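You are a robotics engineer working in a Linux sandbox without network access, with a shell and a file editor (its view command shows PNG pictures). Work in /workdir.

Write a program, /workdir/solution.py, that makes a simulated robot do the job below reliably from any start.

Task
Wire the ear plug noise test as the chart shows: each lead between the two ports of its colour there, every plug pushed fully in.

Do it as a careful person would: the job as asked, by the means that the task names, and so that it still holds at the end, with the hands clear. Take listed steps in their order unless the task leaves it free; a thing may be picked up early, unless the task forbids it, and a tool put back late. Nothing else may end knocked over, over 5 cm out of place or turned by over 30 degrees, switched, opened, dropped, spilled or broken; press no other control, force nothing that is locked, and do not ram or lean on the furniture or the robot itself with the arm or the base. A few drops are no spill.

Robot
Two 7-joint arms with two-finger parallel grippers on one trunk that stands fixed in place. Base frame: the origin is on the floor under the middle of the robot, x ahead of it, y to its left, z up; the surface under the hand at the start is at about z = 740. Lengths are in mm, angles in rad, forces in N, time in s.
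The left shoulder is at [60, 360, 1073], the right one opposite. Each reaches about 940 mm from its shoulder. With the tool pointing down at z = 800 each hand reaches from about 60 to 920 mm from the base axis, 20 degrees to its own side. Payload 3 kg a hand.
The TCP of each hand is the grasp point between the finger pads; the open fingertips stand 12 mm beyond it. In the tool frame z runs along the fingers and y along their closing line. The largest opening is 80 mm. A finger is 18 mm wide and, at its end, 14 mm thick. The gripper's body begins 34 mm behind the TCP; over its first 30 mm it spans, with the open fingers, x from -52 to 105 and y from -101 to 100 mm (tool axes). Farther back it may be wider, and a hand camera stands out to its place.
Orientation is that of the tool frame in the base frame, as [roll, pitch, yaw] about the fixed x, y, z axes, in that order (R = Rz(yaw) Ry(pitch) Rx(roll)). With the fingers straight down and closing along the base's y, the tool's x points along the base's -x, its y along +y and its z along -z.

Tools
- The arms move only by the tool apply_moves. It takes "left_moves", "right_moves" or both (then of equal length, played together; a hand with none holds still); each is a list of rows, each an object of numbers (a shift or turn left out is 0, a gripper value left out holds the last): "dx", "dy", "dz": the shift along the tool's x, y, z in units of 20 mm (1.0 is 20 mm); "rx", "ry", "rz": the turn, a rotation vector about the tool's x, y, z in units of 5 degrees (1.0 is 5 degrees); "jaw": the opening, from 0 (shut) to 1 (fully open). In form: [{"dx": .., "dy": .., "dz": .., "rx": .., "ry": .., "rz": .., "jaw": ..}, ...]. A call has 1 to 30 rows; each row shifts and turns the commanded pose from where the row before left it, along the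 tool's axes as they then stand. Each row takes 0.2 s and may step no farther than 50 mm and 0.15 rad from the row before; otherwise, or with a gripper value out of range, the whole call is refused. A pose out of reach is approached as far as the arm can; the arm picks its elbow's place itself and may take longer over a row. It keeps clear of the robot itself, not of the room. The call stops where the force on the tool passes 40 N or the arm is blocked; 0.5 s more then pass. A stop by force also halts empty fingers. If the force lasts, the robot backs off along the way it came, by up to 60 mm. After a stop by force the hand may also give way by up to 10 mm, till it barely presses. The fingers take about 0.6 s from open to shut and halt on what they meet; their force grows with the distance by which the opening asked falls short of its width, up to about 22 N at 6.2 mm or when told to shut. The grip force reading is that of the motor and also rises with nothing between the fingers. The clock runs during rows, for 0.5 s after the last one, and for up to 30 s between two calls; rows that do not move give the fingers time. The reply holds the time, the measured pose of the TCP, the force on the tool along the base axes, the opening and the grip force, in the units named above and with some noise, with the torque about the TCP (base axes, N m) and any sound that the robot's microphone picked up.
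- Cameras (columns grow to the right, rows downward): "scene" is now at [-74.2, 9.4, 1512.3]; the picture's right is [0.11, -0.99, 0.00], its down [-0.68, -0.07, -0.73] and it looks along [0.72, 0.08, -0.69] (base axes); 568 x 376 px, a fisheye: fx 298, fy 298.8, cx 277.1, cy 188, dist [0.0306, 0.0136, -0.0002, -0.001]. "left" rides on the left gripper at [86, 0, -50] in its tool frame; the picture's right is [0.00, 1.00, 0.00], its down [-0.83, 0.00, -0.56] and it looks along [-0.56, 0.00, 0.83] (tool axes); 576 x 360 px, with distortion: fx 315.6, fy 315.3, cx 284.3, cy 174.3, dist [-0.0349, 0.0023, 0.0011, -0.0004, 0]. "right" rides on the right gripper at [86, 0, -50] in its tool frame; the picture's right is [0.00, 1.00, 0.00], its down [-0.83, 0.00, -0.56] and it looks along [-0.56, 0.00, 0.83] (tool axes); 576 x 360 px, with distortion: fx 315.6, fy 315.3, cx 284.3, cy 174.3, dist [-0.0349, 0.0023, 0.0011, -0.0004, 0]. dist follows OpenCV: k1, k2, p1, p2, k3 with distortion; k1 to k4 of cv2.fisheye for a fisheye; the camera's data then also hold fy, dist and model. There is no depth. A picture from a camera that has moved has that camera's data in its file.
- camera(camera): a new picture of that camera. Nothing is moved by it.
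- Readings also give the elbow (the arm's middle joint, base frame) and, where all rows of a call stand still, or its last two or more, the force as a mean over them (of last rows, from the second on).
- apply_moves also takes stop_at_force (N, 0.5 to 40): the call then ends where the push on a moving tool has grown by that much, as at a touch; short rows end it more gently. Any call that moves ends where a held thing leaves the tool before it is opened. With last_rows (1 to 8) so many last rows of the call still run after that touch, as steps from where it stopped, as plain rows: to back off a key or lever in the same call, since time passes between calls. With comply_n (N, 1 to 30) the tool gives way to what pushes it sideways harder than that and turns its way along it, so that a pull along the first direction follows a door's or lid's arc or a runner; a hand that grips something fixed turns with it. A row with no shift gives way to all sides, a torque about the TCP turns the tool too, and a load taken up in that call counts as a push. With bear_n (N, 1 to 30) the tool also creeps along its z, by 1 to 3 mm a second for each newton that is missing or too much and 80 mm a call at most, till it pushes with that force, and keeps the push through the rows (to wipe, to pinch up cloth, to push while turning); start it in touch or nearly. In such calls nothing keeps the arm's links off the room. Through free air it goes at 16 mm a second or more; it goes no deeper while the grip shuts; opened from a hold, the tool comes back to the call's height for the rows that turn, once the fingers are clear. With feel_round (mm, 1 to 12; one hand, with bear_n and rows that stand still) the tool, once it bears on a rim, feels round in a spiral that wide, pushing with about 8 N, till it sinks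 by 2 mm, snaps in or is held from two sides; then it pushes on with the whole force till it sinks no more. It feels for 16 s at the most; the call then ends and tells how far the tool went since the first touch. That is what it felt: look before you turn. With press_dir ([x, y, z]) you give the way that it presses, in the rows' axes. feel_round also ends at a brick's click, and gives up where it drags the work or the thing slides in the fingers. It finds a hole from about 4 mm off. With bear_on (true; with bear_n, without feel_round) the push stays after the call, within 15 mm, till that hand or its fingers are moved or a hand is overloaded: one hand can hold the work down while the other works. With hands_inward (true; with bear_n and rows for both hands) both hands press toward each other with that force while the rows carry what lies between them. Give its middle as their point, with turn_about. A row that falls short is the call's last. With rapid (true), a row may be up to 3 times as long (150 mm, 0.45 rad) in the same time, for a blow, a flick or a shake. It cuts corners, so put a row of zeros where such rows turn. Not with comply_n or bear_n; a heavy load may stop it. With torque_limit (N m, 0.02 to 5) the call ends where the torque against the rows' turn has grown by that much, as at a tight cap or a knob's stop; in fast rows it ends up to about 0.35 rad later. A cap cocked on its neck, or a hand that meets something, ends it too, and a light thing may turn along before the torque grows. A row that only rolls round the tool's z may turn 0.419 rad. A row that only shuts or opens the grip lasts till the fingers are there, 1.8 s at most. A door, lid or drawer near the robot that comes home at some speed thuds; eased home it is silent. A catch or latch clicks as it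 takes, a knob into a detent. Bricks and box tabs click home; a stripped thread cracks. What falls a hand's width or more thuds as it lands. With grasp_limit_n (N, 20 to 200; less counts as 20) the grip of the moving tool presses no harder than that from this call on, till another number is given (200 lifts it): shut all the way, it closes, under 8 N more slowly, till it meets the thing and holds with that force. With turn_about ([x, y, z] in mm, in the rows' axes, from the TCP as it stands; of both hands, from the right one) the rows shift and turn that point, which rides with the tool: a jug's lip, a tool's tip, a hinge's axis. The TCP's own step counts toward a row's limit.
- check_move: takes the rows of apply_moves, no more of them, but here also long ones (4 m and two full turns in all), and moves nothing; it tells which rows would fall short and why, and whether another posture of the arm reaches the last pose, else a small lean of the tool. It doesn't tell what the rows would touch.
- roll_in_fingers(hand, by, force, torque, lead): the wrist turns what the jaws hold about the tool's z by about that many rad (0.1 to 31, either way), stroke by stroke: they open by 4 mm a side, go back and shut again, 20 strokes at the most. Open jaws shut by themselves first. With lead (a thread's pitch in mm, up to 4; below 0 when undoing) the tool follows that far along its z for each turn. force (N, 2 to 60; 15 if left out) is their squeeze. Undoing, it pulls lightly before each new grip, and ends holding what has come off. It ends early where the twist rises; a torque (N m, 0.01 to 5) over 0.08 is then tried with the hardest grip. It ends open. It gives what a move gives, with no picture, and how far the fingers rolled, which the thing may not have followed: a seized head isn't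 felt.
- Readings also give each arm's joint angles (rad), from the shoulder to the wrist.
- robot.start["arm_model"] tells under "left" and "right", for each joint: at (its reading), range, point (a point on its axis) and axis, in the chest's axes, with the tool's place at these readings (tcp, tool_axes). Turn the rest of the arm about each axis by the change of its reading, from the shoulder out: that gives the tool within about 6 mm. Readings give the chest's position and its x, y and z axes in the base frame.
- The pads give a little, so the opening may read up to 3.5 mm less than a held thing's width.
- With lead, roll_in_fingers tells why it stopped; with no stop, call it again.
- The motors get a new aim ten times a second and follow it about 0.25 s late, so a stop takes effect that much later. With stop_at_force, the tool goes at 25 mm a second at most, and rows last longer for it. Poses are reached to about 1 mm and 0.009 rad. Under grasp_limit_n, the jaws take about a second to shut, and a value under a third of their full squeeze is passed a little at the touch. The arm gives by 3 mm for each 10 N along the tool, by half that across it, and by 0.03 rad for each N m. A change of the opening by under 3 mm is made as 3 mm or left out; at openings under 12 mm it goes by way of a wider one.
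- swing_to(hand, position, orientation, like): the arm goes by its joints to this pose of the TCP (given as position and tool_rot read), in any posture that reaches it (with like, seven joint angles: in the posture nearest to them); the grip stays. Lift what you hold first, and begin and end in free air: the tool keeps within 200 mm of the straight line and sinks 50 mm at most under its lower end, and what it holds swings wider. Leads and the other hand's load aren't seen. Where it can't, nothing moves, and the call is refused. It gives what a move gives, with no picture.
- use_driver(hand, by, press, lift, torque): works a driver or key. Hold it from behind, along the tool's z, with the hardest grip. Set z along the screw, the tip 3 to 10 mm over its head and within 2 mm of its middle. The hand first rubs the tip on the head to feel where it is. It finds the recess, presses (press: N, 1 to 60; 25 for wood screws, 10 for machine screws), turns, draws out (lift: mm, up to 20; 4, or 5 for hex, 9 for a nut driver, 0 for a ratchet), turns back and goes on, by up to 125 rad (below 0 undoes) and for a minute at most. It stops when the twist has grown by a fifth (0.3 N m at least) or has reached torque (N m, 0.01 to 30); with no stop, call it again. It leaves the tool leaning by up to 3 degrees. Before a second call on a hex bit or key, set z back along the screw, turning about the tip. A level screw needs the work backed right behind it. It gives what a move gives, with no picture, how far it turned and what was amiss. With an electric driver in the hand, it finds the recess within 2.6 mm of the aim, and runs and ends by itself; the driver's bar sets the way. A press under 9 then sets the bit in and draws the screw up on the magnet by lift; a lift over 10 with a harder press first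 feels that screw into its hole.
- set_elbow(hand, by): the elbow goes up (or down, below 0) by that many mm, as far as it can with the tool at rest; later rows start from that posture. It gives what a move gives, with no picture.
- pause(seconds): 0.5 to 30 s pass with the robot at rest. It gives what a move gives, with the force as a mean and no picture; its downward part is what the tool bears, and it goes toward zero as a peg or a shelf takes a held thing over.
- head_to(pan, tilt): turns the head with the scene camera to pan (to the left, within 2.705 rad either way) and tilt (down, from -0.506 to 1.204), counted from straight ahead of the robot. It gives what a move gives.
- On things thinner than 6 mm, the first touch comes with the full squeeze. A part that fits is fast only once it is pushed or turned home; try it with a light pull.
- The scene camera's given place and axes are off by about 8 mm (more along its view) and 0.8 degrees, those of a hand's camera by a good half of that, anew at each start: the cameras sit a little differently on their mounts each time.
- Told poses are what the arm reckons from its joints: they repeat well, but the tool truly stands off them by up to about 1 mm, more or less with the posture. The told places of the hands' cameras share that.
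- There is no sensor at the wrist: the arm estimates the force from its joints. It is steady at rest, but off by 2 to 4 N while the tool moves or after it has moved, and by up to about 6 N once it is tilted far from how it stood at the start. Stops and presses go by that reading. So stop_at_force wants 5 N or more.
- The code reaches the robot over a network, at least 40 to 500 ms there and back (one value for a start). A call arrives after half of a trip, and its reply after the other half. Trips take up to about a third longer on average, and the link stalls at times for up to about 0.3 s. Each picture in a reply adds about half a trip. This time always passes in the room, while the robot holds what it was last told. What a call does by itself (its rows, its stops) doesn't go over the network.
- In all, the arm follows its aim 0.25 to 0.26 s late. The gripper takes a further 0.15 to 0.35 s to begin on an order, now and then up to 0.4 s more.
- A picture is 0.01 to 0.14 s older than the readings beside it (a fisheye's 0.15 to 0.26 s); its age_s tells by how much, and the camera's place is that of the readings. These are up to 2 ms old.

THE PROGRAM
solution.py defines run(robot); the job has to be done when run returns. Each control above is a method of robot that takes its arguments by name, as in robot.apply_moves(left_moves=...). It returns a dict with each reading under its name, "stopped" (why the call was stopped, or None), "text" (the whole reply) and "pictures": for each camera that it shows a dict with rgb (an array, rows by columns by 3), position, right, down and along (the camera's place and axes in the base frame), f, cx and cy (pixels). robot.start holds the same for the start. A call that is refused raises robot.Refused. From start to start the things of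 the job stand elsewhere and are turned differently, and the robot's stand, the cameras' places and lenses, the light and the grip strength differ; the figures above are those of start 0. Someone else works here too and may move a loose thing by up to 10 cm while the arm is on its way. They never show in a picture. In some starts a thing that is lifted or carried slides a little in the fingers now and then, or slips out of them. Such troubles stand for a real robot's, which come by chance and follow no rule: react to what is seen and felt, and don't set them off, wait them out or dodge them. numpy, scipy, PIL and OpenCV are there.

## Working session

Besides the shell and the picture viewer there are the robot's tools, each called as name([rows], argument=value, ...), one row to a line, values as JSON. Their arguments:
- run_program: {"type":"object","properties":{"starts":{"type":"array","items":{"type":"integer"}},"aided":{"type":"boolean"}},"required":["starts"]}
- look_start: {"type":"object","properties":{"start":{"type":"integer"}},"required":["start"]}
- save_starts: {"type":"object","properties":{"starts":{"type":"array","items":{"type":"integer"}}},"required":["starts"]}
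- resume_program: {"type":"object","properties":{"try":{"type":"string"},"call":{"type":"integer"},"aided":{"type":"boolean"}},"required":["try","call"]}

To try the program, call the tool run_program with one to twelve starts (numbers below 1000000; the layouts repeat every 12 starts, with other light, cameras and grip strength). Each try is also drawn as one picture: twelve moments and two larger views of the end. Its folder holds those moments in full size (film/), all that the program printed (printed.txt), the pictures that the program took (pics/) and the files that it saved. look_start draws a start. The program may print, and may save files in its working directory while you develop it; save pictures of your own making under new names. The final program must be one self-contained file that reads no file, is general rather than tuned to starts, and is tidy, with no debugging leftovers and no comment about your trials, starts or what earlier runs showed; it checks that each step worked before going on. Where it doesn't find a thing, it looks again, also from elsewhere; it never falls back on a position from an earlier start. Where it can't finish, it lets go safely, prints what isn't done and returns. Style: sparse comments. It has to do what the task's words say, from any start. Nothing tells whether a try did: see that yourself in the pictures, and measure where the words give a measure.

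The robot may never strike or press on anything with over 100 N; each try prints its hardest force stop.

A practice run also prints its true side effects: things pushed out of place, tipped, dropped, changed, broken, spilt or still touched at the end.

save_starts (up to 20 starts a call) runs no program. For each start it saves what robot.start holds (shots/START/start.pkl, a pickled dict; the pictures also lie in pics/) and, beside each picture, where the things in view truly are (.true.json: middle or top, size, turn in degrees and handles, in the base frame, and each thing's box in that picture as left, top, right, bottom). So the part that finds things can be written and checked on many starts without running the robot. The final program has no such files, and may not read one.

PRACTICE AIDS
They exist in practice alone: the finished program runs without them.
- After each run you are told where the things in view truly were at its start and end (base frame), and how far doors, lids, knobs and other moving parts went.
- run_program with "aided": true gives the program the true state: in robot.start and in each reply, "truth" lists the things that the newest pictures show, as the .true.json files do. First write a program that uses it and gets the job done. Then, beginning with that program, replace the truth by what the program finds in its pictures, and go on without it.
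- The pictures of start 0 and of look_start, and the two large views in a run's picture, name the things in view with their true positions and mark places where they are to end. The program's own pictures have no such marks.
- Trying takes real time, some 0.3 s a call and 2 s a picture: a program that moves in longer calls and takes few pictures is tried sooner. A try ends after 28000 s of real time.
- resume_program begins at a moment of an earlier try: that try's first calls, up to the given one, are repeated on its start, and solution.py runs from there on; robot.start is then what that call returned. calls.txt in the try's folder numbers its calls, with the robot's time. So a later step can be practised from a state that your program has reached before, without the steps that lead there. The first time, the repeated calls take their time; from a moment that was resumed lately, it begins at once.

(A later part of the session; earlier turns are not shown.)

```bash
cd /workdir && wc -l src/*.py && cat src/i_job.py
```

```text
  157 src/a_geom.py
   48 src/b_sock.py
  100 src/c_row.py
   78 src/d_bench.py
  214 src/e_map.py
   18 src/f_chart.py
  184 src/g_hand.py
  185 src/h_plan.py
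  581 src/i_job.py
 1565 total


ROUNDS = 32
MOST_SLIDE = 42.0


class Job:
    def __init__(self, robot):
        self.robot, self.hand = robot, Hand(robot, "left")
        self.mount = np.zeros(6)
        self.bench = self.table = self.limits = None
        self.failures, self.presses, self.tried = Counter(), Counter(), defaultdict(list)
        self.wiring = self.lost = None

    def picture(self, camera="left"):
        pic = self.robot.camera(camera=camera)["pictures"][camera]
        self.shots = getattr(self, 'shots', 0) + 1; log('  picture', self.shots, camera, quiet=True)  #DBG
        pic['n'] = self.shots  #DBG
        return View(pic, self.mount if camera == "left" else np.zeros(6))

    def clear_way(self, *poses):
        shares = np.linspace(0, 1, 12)
        for a, b in zip(poses, poses[1:]):
            degs = wrist_turn(a.deg) + shares * (wrist_turn(b.deg) - wrist_turn(a.deg))
            places = a.place + np.outer(shares, b.place - a.place)
            if clearance(self.bench, places, degs, a.tilt + shares * (b.tilt - a.tilt), 80).min() < 25:
                return False
        return True

    def pass_to(self, goal, opening=None):
        """Takes the empty hand to a pose, over the devices if the straight way isn't clear."""
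        here, way = self.hand.pose, []
        if here.place[2] < TABLE + 100:
            here = shifted(here, UP * (TABLE + 100 - here.place[2]))
            self.hand.go(here)
        if not self.clear_way(here, goal):
            way = [p._replace(place=at_height(p.place, max(p.place[2], TABLE + 200))) for p in (here, goal)]
        self.hand.go(*way, goal, opening=opening)

    def free_air(self, pose):
        place = self.bench.point(self.bench.left(pose.place), max(self.bench.out(pose.place), 165), TABLE + 230)
        return Pose(place, pose.deg, min(pose.tilt, 20.0))

    def swing_over(self, goal, rolled=False):
        """Takes the empty hand up into free air and from there to a pose in a fresh posture."""
        hand = self.hand
        if hand.place[2] < TABLE + 200:
            up = hand.pose._replace(place=at_height(hand.place, max(hand.place[2], TABLE + 115)))
            with suppress(Setback):
                hand.go(up, self.free_air(up))
        if not (hand.place[2] > TABLE + 135 and hand.swing(goal, rolled)):
            self.pass_to(goal)

    def travel(self, goal, opening=None):
        try:
            self.pass_to(goal, opening)
        except Setback:
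            log('  STALL in travel')  #DBG
            self.swing_over(self.free_air(goal))
            self.pass_to(goal, opening)

    def look(self, pose, opening=None):
        self.travel(pose, opening)
        return self.picture()

    def find_leads(self):
        Hand(self.robot, "right").go(Pose(np.array([220.0, -380.0, TABLE + 440]), 0.0, 0.0))
        self.hand.go(Pose(np.array([400.0, 380.0, TABLE + 410]), 0.0, 0.0))
        for pan, tilt in ((0.2, 0.8), (0.0, 0.9), (0.5, 0.8), (-0.4, 0.8)):
            self.robot.head_to(pan=pan, tilt=tilt)
            self.robot.pause(seconds=0.5)
            layout = rough_layout(self.picture("scene"))
            if layout:
                self.bench = Bench(layout[0] + 100 * heading(layout[1]), layout[1])
                return
        raise Setback("the leads were not found")

    def overview(self, out=170, shift=0):
        """Three pictures from above the leads."""
        bench, views, lefts = self.bench, [], np.array([-220, 0, 220]) + shift
        for left in lefts[::-1] if bench.left(self.hand.place) > 0 else lefts:
            self.swing_over(Pose(bench.point(left, out, TABLE + 280), bench.deg, -12.0))
            views.append(self.picture())
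        return views

    def rings(self, view, least):
        found = find_rings(view, self.bench.middle, self.bench.deg, 440, 130, TABLE + SOCKET_HEIGHT)
        return [(view, pixel) for pixel, likeness, score in found if likeness > 0.8 and score > least]

    def find_row(self):
        """Lays the row's line through the sockets seen from above; gives the pictures."""
        for out in (165, 215, 115):
            views = self.overview(out)
            places = sighted([s for view in views for s in self.rings(view, 0.45)])
            if len(places) >= 4:
                self.bench.middle = self.bench.point(0, np.median(self.bench.out(places)), TABLE)
                return views
        raise Setback("the devices were not found")

    def look_into(self, left, deg, back, z):
        return self.look(Pose(self.bench.point(left, 0, TABLE + z) - back * heading(deg), deg, 25.0), 80)

    def find_sockets(self, views):
        """Places the devices; the same sightings tell how the camera sits on the hand."""
        bench, count = self.bench, len(self.bench.sockets)
        close, sightings = [], [s for view in views for s in self.rings(view, 0.72)]
        for swing, back, z in ((20, 125, 125), (-12, 150, 150), (5, 110, 110)):
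            for i, left in enumerate(np.linspace(285, -285, 6) * np.sign(bench.left(self.hand.place))):
                with suppress(Setback):
                    close.append(self.look_into(left, bench.deg + swing * (-1) ** i, back, z))
                    sightings = self.rings(close[-1], 0.72) + sightings
            level(sightings, self.mount)
            for _ in range(3):
                groups = sorted(gather(sightings), key=lambda g: -len(g[0]))[:count]
                groups.sort(key=lambda g: -bench.left(g[1]))
                places = adjust(groups, self.mount) if len(groups) > 5 else []
            log('sockets', [len(g[0]) for g in groups], 'mount', self.mount.round(5).tolist())  #DBG
            if len(places) == count and self.place_devices(dict(zip(bench.sockets, places)), close):
                return bench.align()
        raise Setback("not all sockets were found")

    def find_again(self, device):
        """Looks round the place of a device that was moved for its free sockets."""
        bench, views = self.bench, []
        free = [s for s in device.sockets if not s.filled]
        known = [s.place for s in bench.sockets if s.device is not device]
        for side, swing in ((0, 0), (-70, 20), (70, -20), (-130, 0), (130, 0), (0, 30), (0, -30)):
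            views.append(self.look_into(bench.left(device.face) + side, bench.deg + swing, 165, 165))
            groups = [g for g in gather([s for view in views for s in self.rings(view, 0.65)])
                      if np.linalg.norm(np.subtract(known, g[1]), axis=1).min() > 15
                      and np.linalg.norm(g[1] - device.face) < device.width / 2 + 110]
            if len(views) > 2 and len(groups) == len(free):
                places = adjust(sorted(groups, key=lambda g: -bench.left(g[1])))
                if self.place_devices(dict(zip(free, places)), views):
                    return
        raise Setback(f"the {device.name} was not found again")

    def place_devices(self, places, views):
        poses = {}
        for device in {s.device for s in places}:
            sockets = [s for s in device.sockets if s in places]
            found, offsets = np.array([places[s] for s in sockets]), np.array([s.offset for s in sockets], float)
            if len(sockets) > 1:
                deg = bearing(found[0] - found[-1]) - 90
            else:
                middle = found[0] - offsets[0] * heading(self.bench.deg + 90)
                deg = face_bearing(views, middle, device.width, self.bench.deg)
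            faces = found - np.outer(offsets, heading(deg + 90))
            if np.abs(faces - faces.mean(0)).max() > 2.5 or abs(faces[0, 2] - TABLE - SOCKET_HEIGHT) > 3:
                return False
            poses[device] = faces.mean(0), deg
        for device, pose in poses.items():
            device.face, device.deg = pose
            log(' ', device.name, device.face, '%.1f' % device.deg)  #DBG
        return True

    def find_colours(self):
        for left, z, tilt in ((-20, 270, 52.0), (60, 290, 48.0), (-90, 290, 48.0), (0, 330, 42.0)):
            colours = read_chart(self.look(Pose(self.bench.point(left, 130, TABLE + z), self.bench.deg, tilt), 80), self.bench)
            if colours:
                for socket, colour in zip(self.bench.sockets, colours):
                    socket.colour = colour
                return
        raise Setback("the chart could not be read")

    def back_up(self, device):
        """Slides a device against the rail behind the row, so that it can't give way to a plug.

        The fingertips push by turns at its outermost free sockets until neither yields."""
        hand, bench, inward = self.hand, self.bench, heading(self.bench.deg)
        free = [s for s in device.sockets if not s.filled]
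        ends = sorted({free[0], free[-1]}, key=lambda s: -bench.out(s.place))
        touches = [Pose(at_height(s.place - 15 * inward, TABLE + 49), bench.deg, 45.0) for s in ends]
        depths, firm, away = np.zeros(len(ends)), 0, 70 * UP - 45 * inward
        self.swing_over(shifted(touches[0], 170 * UP - 110 * inward), rolled=bench.left(device.face) < 0)
        self.travel(shifted(touches[0], away), 22)
        for stroke in range(10):
            i, back = stroke % len(ends), depths.min() - 11
            start = shifted(touches[i], back * inward)
            hand.go(shifted(start, 12 * UP), start, step=30)
            hand.feel((min(depths[i] + 20, MOST_SLIDE) - back) * inward, 21, step=1.5)
            depth = (hand.place - touches[i].place) @ inward
            log('  push back', ends[i].name, 'by %.1f' % depth, bool(hand.reply['stopped']))  #DBG
            firm, depths[i] = (firm + 1) * (depth < depths[i] + 2), depth
            hand.go(shifted(start, 12 * UP), step=20)
            if firm == len(ends):
                break
        hand.go(shifted(hand.pose, away))

    def prepare(self):
        self.find_leads()
        self.find_sockets(self.find_row())
        self.find_colours()
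        for device in sorted(self.bench.devices, key=lambda d: -d.height):
            with suppress(Setback):
                self.back_up(device)
        self.find_sockets(self.find_row())

    def survey(self, **where):
        bench, views = self.bench, self.overview(**where)
        self.inspect(views)
        self.table = TableMap(bench, views)
        if self.limits is None and self.table.plugs:
            self.limits = self.table.limits()
            log('limits', self.limits)  #DBG

    def sight(self, view, socket):
        """How far from its known place a picture shows an empty socket, or None if it shows none there."""
        deg = socket.device.deg
        for pixel, likeness, _ in find_rings(view, socket.place, deg, 14, 22, socket.place[2]):
            off = view.on_plane(pixel, socket.place, heading(deg))[0] - socket.place
            log('  ring off left %.2f up %.2f like %.2f score %.2f' % (off @ heading(deg + 90), off[2], likeness, _))  #DBG
            if likeness > 0.75 and np.linalg.norm(off) < 4:
                return off
        return None

    def inspect(self, views):
        """Checks that the plugs that were put in are still there, and how deep."""
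        for socket in [s for s in self.bench.sockets if s.filled]:
            fits = [fit_seated(v, socket) for v in views if v.shows(socket.out(BODY), 15)]
            proud, score = max(fits, key=lambda f: f[1], default=(0, 0))
            log('  inspect', socket.name, proud, '%.2f' % score)  #DBG
            for side in (-40, 40):
                if score < 0.42 or proud > 0.5:
                    above = socket.out(70) + side * heading(socket.device.deg + 90) + 150 * UP
                    view = self.look(Pose(above, socket.device.deg, 0.0))
                    proud, score = fit_seated(view, socket)
                    log('  inspect closer', socket.name, proud, '%.2f' % score)  #DBG
            if score > 0.3:
                socket.home, socket.proud = socket.home and proud < 1.5, proud + 2.5
            elif not socket.home or self.sight(view, socket) is not None:
                socket.filled = socket.home = False

    def socket_for(self, plug):
        """The socket on the plug's own side, unless the other one spares dragging the lead's far end."""
        free, mate = [s for s in self.bench.pair(plug.colour) if not s.filled], self.table.mate(plug)
        if not mate:
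            return min(free, key=lambda s: np.linalg.norm(s.place - plug.middle))
        own = free[int(self.bench.left(plug.middle) < self.bench.left(mate.middle))]
        return min(free, key=lambda s: strain(s, mate) + np.linalg.norm(s.place - own.place) / 75)

    def plan(self, plug):
        """A grip on the plug, or else a pinch to move it to a better place, or None."""
        table, tried = self.table, self.tried[plug.colour]
        if plug.colour != self.wiring:
            return plan_fetch(table, table.with_legs(self.wiring), plug, self.limits, tried)
        pose = plan_grip(table, plug)
        if pose is not None and not self.hand.can_reach(pose):
            pose = None
        if pose is not None and not times_tried(pose.place, tried, 4):
            return pose
        return plan_fetch(table, table, plug, self.limits, tried) or pose

    def covers(self, colour):
        return sum(self.table.lies_on(top, colour) for top in {p.colour for p in self.table.plugs} - {colour})

    def turn(self, colour):
        """Leads are wired one at a time, the innermost and uppermost first; the plug of the row's far end comes last."""
        free = [s for s in self.bench.pair(colour) if not s.filled]
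        depth = self.bench.out(self.table.lead(colour)).mean() + 50 * self.covers(colour)
        return free == self.bench.sockets[:1], len(free), colour != self.wiring, depth

    def effort(self, plug, step):
        bench, socket, mate = self.bench, self.socket_for(plug), self.table.mate(plug)
        cost = self.failures[socket] + 12 * (socket is bench.sockets[0])
        if isinstance(step, Pinch):
            return cost + 1 + step.cost / 3 + (bench.out(plug.middle) / 100 if mate else 0)
        return cost + (strain(socket, mate) + 6 * (bench.out(mate.middle) < 70) if mate else 0)

    def choose(self):
        """The plug to go on with and what to do with it: first come those that the next lead would shut in."""
        table = self.table
        log('options', [(p.colour[0], round(float(self.bench.left(p.middle))), round(float(self.bench.out(p.middle))), round(p.deg), self.covers(p.colour)) for p in table.plugs])  #DBG
        for self.wiring in sorted({p.colour for p in table.plugs}, key=self.turn):
            later = table.with_legs(self.wiring)
            others = [p for p in table.plugs if p.colour != self.wiring and len(self.tried[p.colour]) < 5]
            for plug in sorted(others, key=lambda p: self.covers(p.colour)):
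< truncated lines 289-331 >
...for pose in way:
            parts = int(np.linalg.norm(pose.place - last.place) / 25) + 1
            for f in np.arange(1, parts + 1) / parts:
                place = last.place + f * (pose.place - last.place)
                if fixed is not None:
                    tether = max(slack, np.linalg.norm(self.hand.place - fixed))
                    flat = at_height(place - fixed, 0)
                    allowed = np.sqrt(max(tether**2 - (place[2] - fixed[2]) ** 2, 1))
                    place = place - flat * max(0, 1 - allowed / (np.linalg.norm(flat) + 1e-6))
                poses.append(Pose(place, wrist_turn(last.deg) + f * (wrist_turn(pose.deg) - wrist_turn(last.deg)),
                                  last.tilt + f * (pose.tilt - last.tilt)))
            last = pose
        self.hand.tow(poses + way[-1:])

    def lane(self, start, goal, colour):
        """Poses from `start` to `goal` that keep off the faces and go round the leads already in place."""
        bench = self.bench
        ends = bench.left(start.place), bench.left(goal.place)
        passed = sum(s.filled and s.colour != colour and min(ends) < bench.left(s.place) < max(ends) for s in bench.sockets)
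        least = (180 if passed else 125) + max(bench.out(d.face) for d in bench.devices)
        way = [p._replace(place=bench.point(bench.left(p.place), max(least, bench.out(p.place)), p.place[2])) for p in (start, goal)]
        fixed = anchor(bench, colour)
        if fixed is not None and passed > 2 and abs(ends[0] - bench.left(fixed)) > 130:
            wide = bench.left(fixed) + np.clip(ends[0] - bench.left(fixed), -130, 130)
            way.insert(1, start._replace(place=bench.point(wide, 310, start.place[2])))
        return [start, *way, goal]

    def take(self, width, colour):
        if not -3.6 < self.hand.grip(0) - width < 0.8:
            raise Setback(f"the {colour} lead is not in the fingers")

    def fetch(self, plug, pinch):
        """Lifts a plug and lays it where it can be gripped for its socket."""
        hand, bench, lay, overhang = self.hand, self.bench, pinch.lay, max(pinch.overhang, 0)
        d = lay.deg + 180 * (not pinch.forward); q = lay.place + (pinch.overhang + 25) * heading(d); log('  lay', plug.colour, 'at (%.0f, %.0f, %.0f)' % (bench.left(q), bench.out(q), wrap(d)))  #DBG
        log('  pinch', bench.left(pinch.pose.place).round(), bench.out(pinch.pose.place).round(), 'deg %.0f tilt %d open %.0f over %d fwd %s cost %.1f' % (pinch.pose[1:] + pinch[2:6]))  #DBG
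        self.reach_down(pinch.pose, pinch.opening)
        self.take(pinch.width, plug.colour)
        hanging = overhang + RELIEF + BODY + self.socket_for(plug).kind.pin
        height = 35 + hanging * min(0.45 + overhang / 250, 0.95)
        if anchor(bench, plug.colour) is not None:
            height = min(height, 0.6 * (CABLE_LENGTH - overhang - 65))
        ahead = heading(lay.deg + 180 * (not pinch.forward)) * (0.45 * overhang + 10)
        way = self.lane(shifted(hand.pose, height * UP), shifted(lay, ahead + height * UP), plug.colour)
        try:
            self.carry(way + [shifted(lay, 0.25 * ahead + 22 * UP)], plug.colour, CABLE_LENGTH - overhang - 55)
        except Setback:
            self.lower()
            raise
        self.picture()  #DBG
        hand.feel(lay.place - hand.pose.place, 8, step=5)
        hand.grip(pinch.width + 11)

    def lower(self):
        """Brings what the fingers hold down to the table where they are."""
        hand = self.hand
        low = next((z for z in np.arange(TABLE + 21, hand.place[2], 5)
                    if clearance(self.bench, at_height(hand.place, z), *hand.pose[1:], 30) > 4), hand.place[2])
        if low < hand.place[2] - 3:
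            hand.feel((low - hand.place[2]) * UP, 8, step=5)

    def put_down(self, plug, pose):
        """Lays a held plug on the table, on a free spot if there is one."""
        lay, cost = plan_lay(self.table, plug, -TAIL, True, GRIP_TILT, self.limits, [])
        pose = lay if cost < 6 else pose
        back = shifted(self.hand.pose, -30 * heading(self.hand.pose.deg) * (self.bench.out(self.hand.place) < 100))
        with suppress(Setback):
            self.carry([back] + self.lane(shifted(back, 30 * UP), shifted(pose, 70 * UP), plug.colour), plug.colour)
        self.lower()

    @staticmethod
    def holding_pose(socket, proud, shift=0.0, pitch=0.0):
        """The hand's pose with a plug in its usual grip that stands `proud` mm short of its seat."""
        drop = fingertip_drop(GRIP_TILT) - socket.kind.radius
        return Pose(socket.out(GRIP_BACK + proud) + drop * UP + shift, socket.device.deg, GRIP_TILT + pitch)

    def aim_at(self, socket):
        """Looks at the socket past the held plug; gives the shift and pitch that make up for how the plug is held."""
        hand, deg, radius = self.hand, socket.device.deg, socket.kind.radius
        inward, left = heading(deg), heading(deg + 90)
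        for side in (0, 16, -16):
            hand.go(self.holding_pose(socket, 80, 30 * UP + side * left), step=15)
            view = self.picture()
            usual = hand.place - (BODY - GRIP_BACK) * inward - (fingertip_drop(GRIP_TILT) - radius) * UP
            rear, score = fit_held(view, socket.colour, usual, deg, radius)
            slip = np.array([inward, left, UP]) @ (rear - usual) - 0.4 * UP
            log('  held', slip, '%.2f' % score)  #DBG
            if score < 0.35 or abs(slip[0]) > 7 or not -3.5 < slip[2] < 6.5:
                raise Setback(f"the {socket.colour} plug has slipped in the fingers")
            off = self.sight(view, socket)
            if off is not None:
                # A rear end that sits high was lifted by its cable while the nose lay on the table.
                return off - slip[1] * left - slip[2] * UP, np.degrees(max(slip[2], 0) / BODY)
        self.lost = socket.device
        raise Setback(f"the {socket.name} socket is not where it was")

    def find_hole(self, socket, shift, pitch):
        """Feels for the hole with the pin, a little higher or lower each time, and ends in line with it."""
        hand, pin, snaps = self.hand, socket.kind.pin, self.hand.snaps
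        inward, left = heading(socket.device.deg), heading(socket.device.deg + 90)
        hand.go(self.holding_pose(socket, pin + 14, shift, pitch), step=15)
        for side, lift in ((0, 0), (0, 2), (0, -2), (0, 4), (0, -4), (2, 0), (-2, 0), (0, -6), (0, 6)):
            aside = side * left + lift * UP
            mouth = self.holding_pose(socket, pin, shift + aside, pitch)
            hand.settle(shifted(mouth, -5 * inward))
            touched = hand.feel(13 * inward, 6, step=1)
            depth = (hand.place - mouth.place) @ inward
            log('  poke', side, lift, 'depth %.1f side %.1f up %.1f' % (depth, (hand.place - mouth.place) @ left, (hand.place - mouth.place)[2]))  #DBG
            if touched and depth < 6 and hand.snaps == snaps:
                hand.feel(7 * inward, 9, step=1)
                touched = (hand.place - mouth.place) @ inward < depth + 1.8
                log('  again depth %.1f' % ((hand.place - mouth.place) @ inward), touched, 'F', np.array([inward, left, UP]) @ hand.read('contact_force'))  #DBG
            if not touched or depth >= 6 or hand.snaps > snaps:
                if aside.any() and hand.snaps == snaps:
                    hand.feel(2 * inward - aside, 12, step=1)
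                return
            hand.go(shifted(mouth, -5 * inward))
        raise Setback(f"the {socket.colour} plug missed the {socket.name} socket")

    def push_home(self, socket, snaps):
        """Pushes a plug that has entered its socket until one more snap is heard, then lets go of it."""
        hand, inward = self.hand, heading(socket.device.deg)
        seat = hand.place + ((self.holding_pose(socket, 0).place - hand.place) @ inward) * inward
        socket.filled = True
        for extra in (4, 7, 11, 16):
            stray = hand.place - seat - ((hand.place - seat) @ inward) * inward
            if hand.snaps > snaps or hand.feel(((seat - hand.pose.place) @ inward + extra) * inward - stray, 28, step=5):
                break
            log('  push', np.array([inward, heading(socket.device.deg + 90), UP]) @ (hand.place - seat), hand.reply.get('heard'), 'F', np.array([inward, heading(socket.device.deg + 90), UP]) @ hand.read('contact_force'))  #DBG
        socket.home, slid = hand.snaps > snaps, (hand.place - seat) @ inward - 4
        if socket.home and slid > 0:
            socket.device.face = socket.device.face + slid * inward
        if slid > 2 and not all(s.filled for s in socket.device.sockets):
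            self.lost = socket.device
        hand.stay()
        hand.feel(-1.0 * inward, 26)
        hand.grip(grip_opening(socket.kind) + 4)
        hand.go(shifted(hand.pose, 28 * UP - 18 * inward), shifted(hand.pose, 70 * UP - 45 * inward), step=15)
        self.picture()  #DBG
        if not socket.home:
            raise Setback(f"the {socket.colour} plug did not seat in the {socket.name} socket")

    def plug_in(self, plug, pose):
        hand, socket = self.hand, self.socket_for(plug)
        log('  grip', plug.colour, pose.place, '%.0f' % pose.deg, '->', socket.name, 'back', draw_back(self.table, plug, pose.place))  #DBG
        self.reach_down(pose, grip_opening(socket.kind))
        self.take(2 * socket.kind.radius, plug.colour)
        snaps = hand.snaps
        try:
            free = shifted(hand.pose, 6 * UP - draw_back(self.table, plug, pose.place) * heading(plug.deg))
            way = self.lane(shifted(free, 74 * UP), self.holding_pose(socket, 80, 45 * UP), plug.colour)
            self.carry([free] + way, plug.colour)
            self.find_hole(socket, *self.aim_at(socket))
        except Setback as e:  #DBG
            log('  trouble with plug in hand:', e); self.picture()  #DBG
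            if hand.opening > 1:  #DBG
                self.put_down(plug, pose)  #DBG
            raise  #DBG
        except Setback:
            if hand.opening > 1:
                self.put_down(plug, pose)
            raise
        self.push_home(socket, snaps)

    def press_in(self, socket):
        """Takes a fresh grip on a plug that is not fully in, and pushes it home."""
        pose, inward = self.holding_pose(socket, socket.proud), heading(socket.device.deg)
        self.travel(shifted(pose, 70 * UP - 45 * inward), grip_opening(socket.kind) + 4)
        self.hand.settle(shifted(pose, 28 * UP - 18 * inward))
        if self.hand.feel(18 * inward - 28 * UP, 8, step=3):
            raise Setback(f"the fingers met something at the {socket.name} socket")
        self.take(2 * socket.kind.radius, socket.colour)
        self.push_home(socket, self.hand.snaps)

    def let_go(self):
        """Opens the fingers a little and lifts them off whatever they were at."""
        hand = self.hand
        if hand.opening < 15:
            hand.grip(hand.opening + 10)
        back = -heading(self.bench.deg) * np.clip(70 - self.bench.out(hand.place), 0, 6)
        hand.go(shifted(hand.pose, back + 25 * UP), step=15)

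    def step(self):
        """Does the next thing that the pictures call for; tells whether there was any."""
        for socket in self.bench.sockets:
            if socket.filled and not socket.home and self.presses[socket] < 5:
                self.presses[socket] += 1
                self.press_in(socket)
                return True
        choice = self.choose()
        if choice is None:
            return False
        socket = self.socket_for(choice[0])
        try:
            plug = self.look_closer(*choice)
            step = self.plan(plug)
            if step is None:
                raise Setback(f"the fingers have no room at the {plug.colour} lead")
            if isinstance(step, Pinch):
                self.failures[socket] += 1
                self.tried[plug.colour].append(step.pose.place)
                self.fetch(plug, step)
            else:
                self.tried[plug.colour].append(step.place)
                self.plug_in(plug, step)
        except Setback:
            self.failures[socket] += 3
            raise
        return True

    def recover(self, device):
        """Finds a device that has moved, and sets it against the rail again if it came forward."""
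        before = [self.bench.out(s.place) for s in device.sockets]
        self.find_again(device)
        if np.max([self.bench.out(s.place) for s in device.sockets] - np.array(before)) > 3:
            self.lost = device
            self.back_up(device)
            self.find_again(device)
        self.lost = None

    def work(self):
        self.prepare()
        elsewhere, idle = ({}, {"out": 215, "shift": 60}, {"out": 120, "shift": -60}), 0
        for _ in range(ROUNDS):
            try:
                if self.lost:
                    device, self.lost = self.lost, None
                    self.recover(device)
                self.survey(**elsewhere[idle])
                dump(self, 'survey')  #DBG
                if all(s.home for s in self.bench.sockets):
                    return
                idle = 0 if self.step() else idle + 1
                if idle == len(elsewhere):
                    return
            except Setback as trouble:
                print("Setback:", trouble)
                log('SETBACK', trouble); self.picture()  #DBG
                with suppress(Setback):
                    self.let_go()
        self.swing_over(self.free_air(self.hand.pose))


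def run(robot):
    job = Job(robot)
    try:
        job.work()
    except Setback as trouble:
        print("Gave up:", trouble)
    missing = [s.name for s in job.bench.sockets if not s.home] if job.bench else ["any socket"]
    print("Not done: no plug is seated in " + ", ".join(missing) if missing else "All eight plugs are seated.")
def dump(job, tag):  #DBG
    M = job.table; im = np.zeros(M.points.shape, np.float32)  #DBG
    for i, v in enumerate(M.sources): im[M.source == i] = v.sample(v.rgb, M.points[M.source == i])  #DBG
    im[M.gap_aloft == 0] = 200  #DBG
    im = np.ascontiguousarray(np.clip(im, 0, 255).astype(np.uint8)); I = lambda p: tuple(int(round(x)) for x in M.cell(p))  #DBG
    for p in M.plugs:  #DBG
        cv2.arrowedLine(im, I(p.middle), I(p.middle + 50 * heading(p.deg)), (255, 255, 255), 1)  #DBG
        for q in p.cable[::3]: cv2.circle(im, I(q), 1, (255, 255, 255), -1)  #DBG
    job.dumps = getattr(job, 'dumps', 0) + 1; name = 'map%02d_%s' % (job.dumps, tag); cv2.putText(im, name, (90, 30), 0, 0.7, (255, 0, 255), 2)  #DBG
    cv2.imwrite(name + '.jpg', im[:340, 80:1000, ::-1]); log('MAP', name, 'clock', job.hand.reply['clock'])  #DBG
    import pickle; b = job.bench; pickle.dump(dict(middle=b.middle, deg=b.deg, devices=[(d.face, d.deg) for d in b.devices], sockets=[(s.colour, s.filled, s.home) for s in b.sockets], views=[v.pic['n'] for v in M.sources], limits=job.limits, tried=dict(job.tried), wiring=job.wiring), open(name + '.pkl', 'wb'))  #DBG
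```

```bash
cd /workdir && cat src/h_plan.py
```

```text
GRIP_TILT = 31.0
GRIP_BACK = 27.0
TAIL = BODY + RELIEF - GRIP_BACK
OVER_CABLE = 2 * CABLE_RADIUS + 0.4

# A hold for moving a plug to a better place; `overhang` counts from the end of its relief, below 0 on the body.
Pinch = namedtuple("Pinch", "pose width opening overhang forward cost lay", defaults=[None])


def grip_opening(kind):
    return 2 * kind.radius + 7


def patch(places, degs, ahead, half):
    """Points that cover a rectangle on the table round each place; `ahead` is its range along the bearing."""
    xs, ys = np.meshgrid(np.linspace(*ahead, int((ahead[1] - ahead[0]) / 5) + 2), np.linspace(-half, half, int(half / 2.5) + 2))
    return (np.asarray(places)[..., None, :] + xs.reshape(-1, 1) * heading(degs)[..., None, :]
            + ys.reshape(-1, 1) * heading(np.add(degs, 90))[..., None, :])


def under_fingers(places, degs, ahead, opening):
    side = heading(np.add(degs, 90)) * (opening / 2 + 7)
    return np.concatenate([patch(places + side, degs, ahead, 7), patch(places - side, degs, ahead, 7)], -2)


def times_tried(spots, tried, radius):
    return sum(np.linalg.norm((spots - place)[..., :2], axis=-1) < radius for place in tried)


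def draw_back(table, plug, place):
    """How far a plug held at `place` must go backward to be out from under other cables."""
    ahead = np.arange(0, GRIP_BACK + table.bench.pair(plug.colour)[0].kind.pin + 4, 2.0)
    crossed = table.at(table.gap(plug.colour), place + np.outer(ahead, heading(plug.deg))) < 1.5
    return ahead[-1] - ahead[crossed].min() + 4 if crossed.any() else 0.0


def plan_grip(table, plug):
    """The pose in which the fingers take a plug ready for its socket, or None if something is in the way."""
    kind = table.bench.pair(plug.colour)[0].kind
    opening = grip_opening(kind)
    place = at_height(plug.middle - (GRIP_BACK - BODY / 2) * heading(plug.deg), TABLE + fingertip_drop(GRIP_TILT))
    way = place - np.outer([0, draw_back(table, plug, place)], heading(plug.deg))
    others, other_plugs = table.gap(plug.colour), table.gap_to_plugs(plug)
    flanks = [patch(place + s * (kind.radius + 3) * heading(plug.deg + 90), plug.deg, (0, GRIP_BACK - 3), 0) for s in (-1, 1)]
    clear = (within_reach(place, plug.deg, GRIP_TILT) and clearance(table.bench, way, plug.deg, GRIP_TILT, opening).min() > 4
             and table.at(others, patch(place, plug.deg, (-6, 9), opening / 2 + 14)).min() > 0.5
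             and max(table.at(others, flank).min() for flank in flanks) > 1.5
             and table.at(table.gap(), under_fingers(place, plug.deg, (-6, 9), opening + 3)).min() > 0
             and table.at(table.gap_aloft, patch(place, plug.deg, (-8, 14), opening / 2 + 14)).min() > 1
             and table.at(other_plugs, patch(place, plug.deg, (-12, 16), opening / 2 + 16)).min() > 0.5
             and table.at(other_plugs, patch(place, plug.deg, (-122, -90), 15)).min() > 2)
    return Pose(place, plug.deg, GRIP_TILT) if clear else None


def plan_pinch(table, plug, on_body, forward, tried):
    """The best way to take a lead by its cable, or by its plug with fingers that may close above other cables.

    A skewed pinch keeps the wide gripper off the devices."""
    others, anything = table.gap(plug.colour), table.gap()
    if on_body:
        width, overhangs = 2 * table.bench.pair(plug.colour)[0].kind.radius, np.arange(-35.0, -13, 3)
        spots = plug.middle - np.outer(overhangs + RELIEF + BODY / 2, heading(plug.deg))
        toward, postures = np.full(len(spots), plug.deg), product((0, 15, -15, 30, -30), (0,))
        crossed = table.at(others, patch(spots, toward, (-11, 11), 1.5)).min(1) < 1
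        aloft = table.at(table.gap_aloft, patch(spots, toward, (-9, 9), width / 2 + 18)).min(1)
        in_way = table.gap_to_plugs(plug)
        extra = np.abs(overhangs + 22) / 25 + 4 * np.clip(1 - aloft / 4, 0, 1) + np.where(crossed, np.inf, 0)
    else:
        index = np.arange(3, min(len(plug.cable) - 2, 62))
        if not len(index):
            return None
        width, overhangs, spots = 2 * CABLE_RADIUS, 4.0 * index, plug.cable[index]
        chords = plug.cable[index - 2] - plug.cable[index + 2]
        toward = np.degrees(np.arctan2(chords[:, 1], chords[:, 0]))
        postures = product((0, 25, -25, 45, -45, 58, -58, 69, -69), (8, 16, 24))
        in_way, extra = np.minimum(others, table.gap_to_plugs()), 0.3 + overhangs / 36
    extra = extra + 1.5 * times_tried(spots, tried, 14)
    best = None
    for skew, tilt in postures:
        opening = min((width + 18 * np.sin(np.radians(abs(skew))) + (7 if on_body else 10.6)) / np.cos(np.radians(skew)), 80)
        places = spots + np.outer(TABLE + fingertip_drop(tilt) - spots[:, 2], UP)
        degs = toward + skew + (0 if forward else 180)
        room = clearance(table.bench, places, degs, tilt, opening)
        landing = table.at(anything, under_fingers(places, degs, (-8, 8), opening + 3 * on_body)).min(1)
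        swept = patch(places, degs, (-9, 9), opening / 2 + 14)
        free = table.at(in_way, swept).min(1)
        if on_body:
            landing = np.where((landing < 0.7) | (table.at(others, swept).min(1) < 1), 0, 4)
            places[landing == 0, 2] += OVER_CABLE
        cost = (extra + (skew / (30 if on_body else 55)) ** 2 + tilt / 100 + np.clip(1 - room / 12, 0, 1)
                + np.clip(1 - landing / 4, 0, 1) + np.clip(1 - free / 5, 0, 1))
        cost[(room < 4) | (landing < 0.7 * (not on_body)) | (free < 1) | ~within_reach(places, degs, tilt)] = np.inf
        i = cost.argmin()
        if np.isfinite(cost[i]) and (best is None or cost[i] < best.cost):
            best = Pinch(Pose(places[i], degs[i], tilt), width, opening, overhangs[i], forward, cost[i])
    return best


def anchor(bench, colour):
    """Where the cable leaves the end that is plugged in, if one is."""
    return next((s.out(BODY + RELIEF + 25) for s in bench.pair(colour) if s.filled), None)


def strain(socket, mate):
    """How much a lead's loose end, `mate`, is pulled or pushed about when the other goes into this socket."""
    return abs(np.linalg.norm(socket.out(65) - mate.middle) - 350) / 50


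def far_end(table, plug):
    """Where the other end of a plug's lead lies, and how much lead there is up to it."""
    fixed, mate = anchor(table.bench, plug.colour), table.mate(plug)
    if fixed is not None:
        return fixed, CABLE_LENGTH + TAIL - 25
    if mate:
        return mate.middle, CABLE_LENGTH + TAIL + 25
    return plug.cable[-1], 4.0 * len(plug.cable) + TAIL


def plan_lay(table, plug, overhang, forward, tilt, limits, tried):
    """The pose for letting go of a lead, held `overhang` behind its plug, so that the plug lies free; and its cost.

    A springy cable bows outward between its ends, so each spot has one bearing at which the plug stays."""
    bench, kind = table.bench, table.bench.pair(plug.colour)[0].kind
    (low, high), (root, length), loose = limits, far_end(table, plug), anchor(bench, plug.colour) is None
    spots = lattice(bench.point(0, 0, TABLE + fingertip_drop(GRIP_TILT)), heading(bench.deg + 90), np.arange(low[0], high[0], 6),
                    -heading(bench.deg), np.arange(56, high[1], 4)).reshape(-1, 3)
    span = np.linalg.norm((spots - root)[:, :2], axis=1)
    along = np.degrees(np.arctan2(spots[:, 1] - root[1], spots[:, 0] - root[0]))
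    side, bow = np.sign(wrap(bench.deg - along)), 2 * np.sqrt(np.clip(1 - span / length, 0, 1))
    degs = along + side * np.degrees(bow)
    bulge = bench.out((spots + root) / 2 + (0.28 * length * bow)[:, None] * heading(along - 90 * side))
    ends, tips = spots - (TAIL + overhang) * heading(degs), spots + (GRIP_BACK + kind.pin) * heading(degs)
    turns = degs + (0 if forward else 180)
    margin = np.min([np.minimum(bench.left(p) - low[0], high[1] - bench.out(p)) for p in (ends, tips)], 0)
    keep = within_reach(spots, degs, GRIP_TILT) & within_reach(ends, turns, 0) & (bench.distance(tips) > 16)
    keep &= (margin > 0) & (span > 120) & (span < length + (100 if loose else -25))
    if not keep.any():
        return None, np.inf
    others, plugs = table.gap(plug.colour), table.gap_to_plugs(plug)

    def crowding(image, ahead, half, wanted):
        return np.clip(1 - table.at(image, patch(spots[keep], degs[keep], ahead, half)).min(1) / wanted, 0, 1)

    cost = (np.linalg.norm(spots - plug.middle, axis=1) / 200 + 1.5 * np.clip(1 - margin / 35, 0, 1)
            + np.clip(bulge - high[1] - 25, 0, None) / 40 + np.clip(span - length, 0, None) / 50
            + 2 * times_tried(spots, tried, 25)
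            + (np.clip(330 - span, 0, None) / 40 if loose else np.clip(250 - span, 0, None) / 60))
    cost[~keep] = np.inf
    cost[keep] += (4 * crowding(others, (-6, 9), kind.radius + 18, 12) + 2 * crowding(others, (9, GRIP_BACK), 5, 8)
                   + 0.3 * crowding(others, (GRIP_BACK, GRIP_BACK + kind.pin), 0, 8)
                   + 3 * crowding(plugs, (-TAIL - overhang - 50, GRIP_BACK + kind.pin), 0, 30)
                   + 5 * crowding(plugs, (-122, -90), 0, 42)
                   + 4 * crowding(table.gap_aloft, (-60, GRIP_BACK + kind.pin), 0, 20))
    best = np.argsort(cost)[:2000]
    room = np.minimum(*(clearance(bench, spots[best], degs[best] + off, GRIP_TILT, 22) for off in (-15, 15)))
    cost = cost[best] + 3 * np.clip(1 - room / 15, 0, 2)
    cost[clearance(bench, ends[best], turns[best], tilt, 25) < 10] = np.inf
    i = best[cost.argmin()]
    return Pose(at_height(ends[i], TABLE + fingertip_drop(tilt) + 6), turns[i], tilt), cost.min()


def pinches(table, plug, tried):
    options = (plan_pinch(table, plug, on_body, forward, tried) for on_body, forward in product((True, False), repeat=2))
    return [pinch for pinch in options if pinch is not None]


def plan_fetch(table, later, plug, limits, tried):
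    """The best pinch of a plug's lead, with the place to lay it so that it is free in the map `later`; or None."""
    options = []
    for pinch in pinches(table, plug, tried):
        if all(pinch.cost < o.cost - 0.5 for o in options):
            lay, cost = plan_lay(later, plug, pinch.overhang, pinch.forward, min(pinch.pose.tilt, 8), limits, tried)
            options.append(pinch._replace(lay=lay, cost=pinch.cost + cost))
    return min((o for o in options if np.isfinite(o.cost)), key=lambda o: o.cost, default=None)


def shut_in(table, later, plug):
    """Whether a plug is much harder to get at in the map `later` than it is now."""
    if table.bench.out(plug.middle) > 150 or plan_grip(later, plug) is not None:
        return False
    now, then = (min((pinch.cost for pinch in pinches(t, plug, [])), default=np.inf) for t in (table, later))
    log('  shut in?', plug.colour, table.bench.left(plug.middle).round(), '%.1f %.1f' % (now, then))  #DBG
    return then > max(now + 1, 3)
```

```bash
cd /workdir && sed -n 225,290p src/i_job.py
```

```text
                    above = socket.out(70) + side * heading(socket.device.deg + 90) + 150 * UP
                    view = self.look(Pose(above, socket.device.deg, 0.0))
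                    proud, score = fit_seated(view, socket)
                    log('  inspect closer', socket.name, proud, '%.2f' % score)  #DBG
            if score > 0.3:
                socket.home, socket.proud = socket.home and proud < 1.5, proud + 2.5
            elif not socket.home or self.sight(view, socket) is not None:
                socket.filled = socket.home = False

    def socket_for(self, plug):
        """The socket on the plug's own side, unless the other one spares dragging the lead's far end."""
        free, mate = [s for s in self.bench.pair(plug.colour) if not s.filled], self.table.mate(plug)
        if not mate:
            return min(free, key=lambda s: np.linalg.norm(s.place - plug.middle))
        own = free[int(self.bench.left(plug.middle) < self.bench.left(mate.middle))]
        return min(free, key=lambda s: strain(s, mate) + np.linalg.norm(s.place - own.place) / 75)

    def plan(self, plug):
        """A grip on the plug, or else a pinch to move it to a better place, or None."""
        table, tried = self.table, self.tried[plug.colour]
        if plug.colour != self.wiring:
            return plan_fetch(table, table.with_legs(self.wiring), plug, self.limits, tried)
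        pose = plan_grip(table, plug)
        if pose is not None and not self.hand.can_reach(pose):
            pose = None
        if pose is not None and not times_tried(pose.place, tried, 4):
            return pose
        return plan_fetch(table, table, plug, self.limits, tried) or pose

    def covers(self, colour):
        return sum(self.table.lies_on(top, colour) for top in {p.colour for p in self.table.plugs} - {colour})

    def turn(self, colour):
        """Leads are wired one at a time, the innermost and uppermost first; the plug of the row's far end comes last."""
        free = [s for s in self.bench.pair(colour) if not s.filled]
        depth = self.bench.out(self.table.lead(colour)).mean() + 50 * self.covers(colour)
        return free == self.bench.sockets[:1], len(free), colour != self.wiring, depth

    def effort(self, plug, step):
        bench, socket, mate = self.bench, self.socket_for(plug), self.table.mate(plug)
        cost = self.failures[socket] + 12 * (socket is bench.sockets[0])
        if isinstance(step, Pinch):
            return cost + 1 + step.cost / 3 + (bench.out(plug.middle) / 100 if mate else 0)
        return cost + (strain(socket, mate) + 6 * (bench.out(mate.middle) < 70) if mate else 0)

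    def choose(self):
        """The plug to go on with and what to do with it: first come those that the next lead would shut in."""
        table = self.table
        log('options', [(p.colour[0], round(float(self.bench.left(p.middle))), round(float(self.bench.out(p.middle))), round(p.deg), self.covers(p.colour)) for p in table.plugs])  #DBG
        for self.wiring in sorted({p.colour for p in table.plugs}, key=self.turn):
            later = table.with_legs(self.wiring)
            others = [p for p in table.plugs if p.colour != self.wiring and len(self.tried[p.colour]) < 5]
            for plug in sorted(others, key=lambda p: self.covers(p.colour)):
                step = self.plan(plug) if shut_in(table, later, plug) else None
                if step is not None:
                    return plug, step
            options = [(p, self.plan(p)) for p in table.plugs if p.colour == self.wiring]
            options = [(plug, step) for plug, step in options if step is not None]
            if options:
                return min(options, key=lambda option: self.effort(*option))
        return None

    def look_closer(self, plug, step):
        """Looks down on the plug and on where the fingers are to go; gives the plug as it lies now."""
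        pose = step.pose if isinstance(step, Pinch) else step
        spot = (plug.middle + 2 * pose.place) / 3
```

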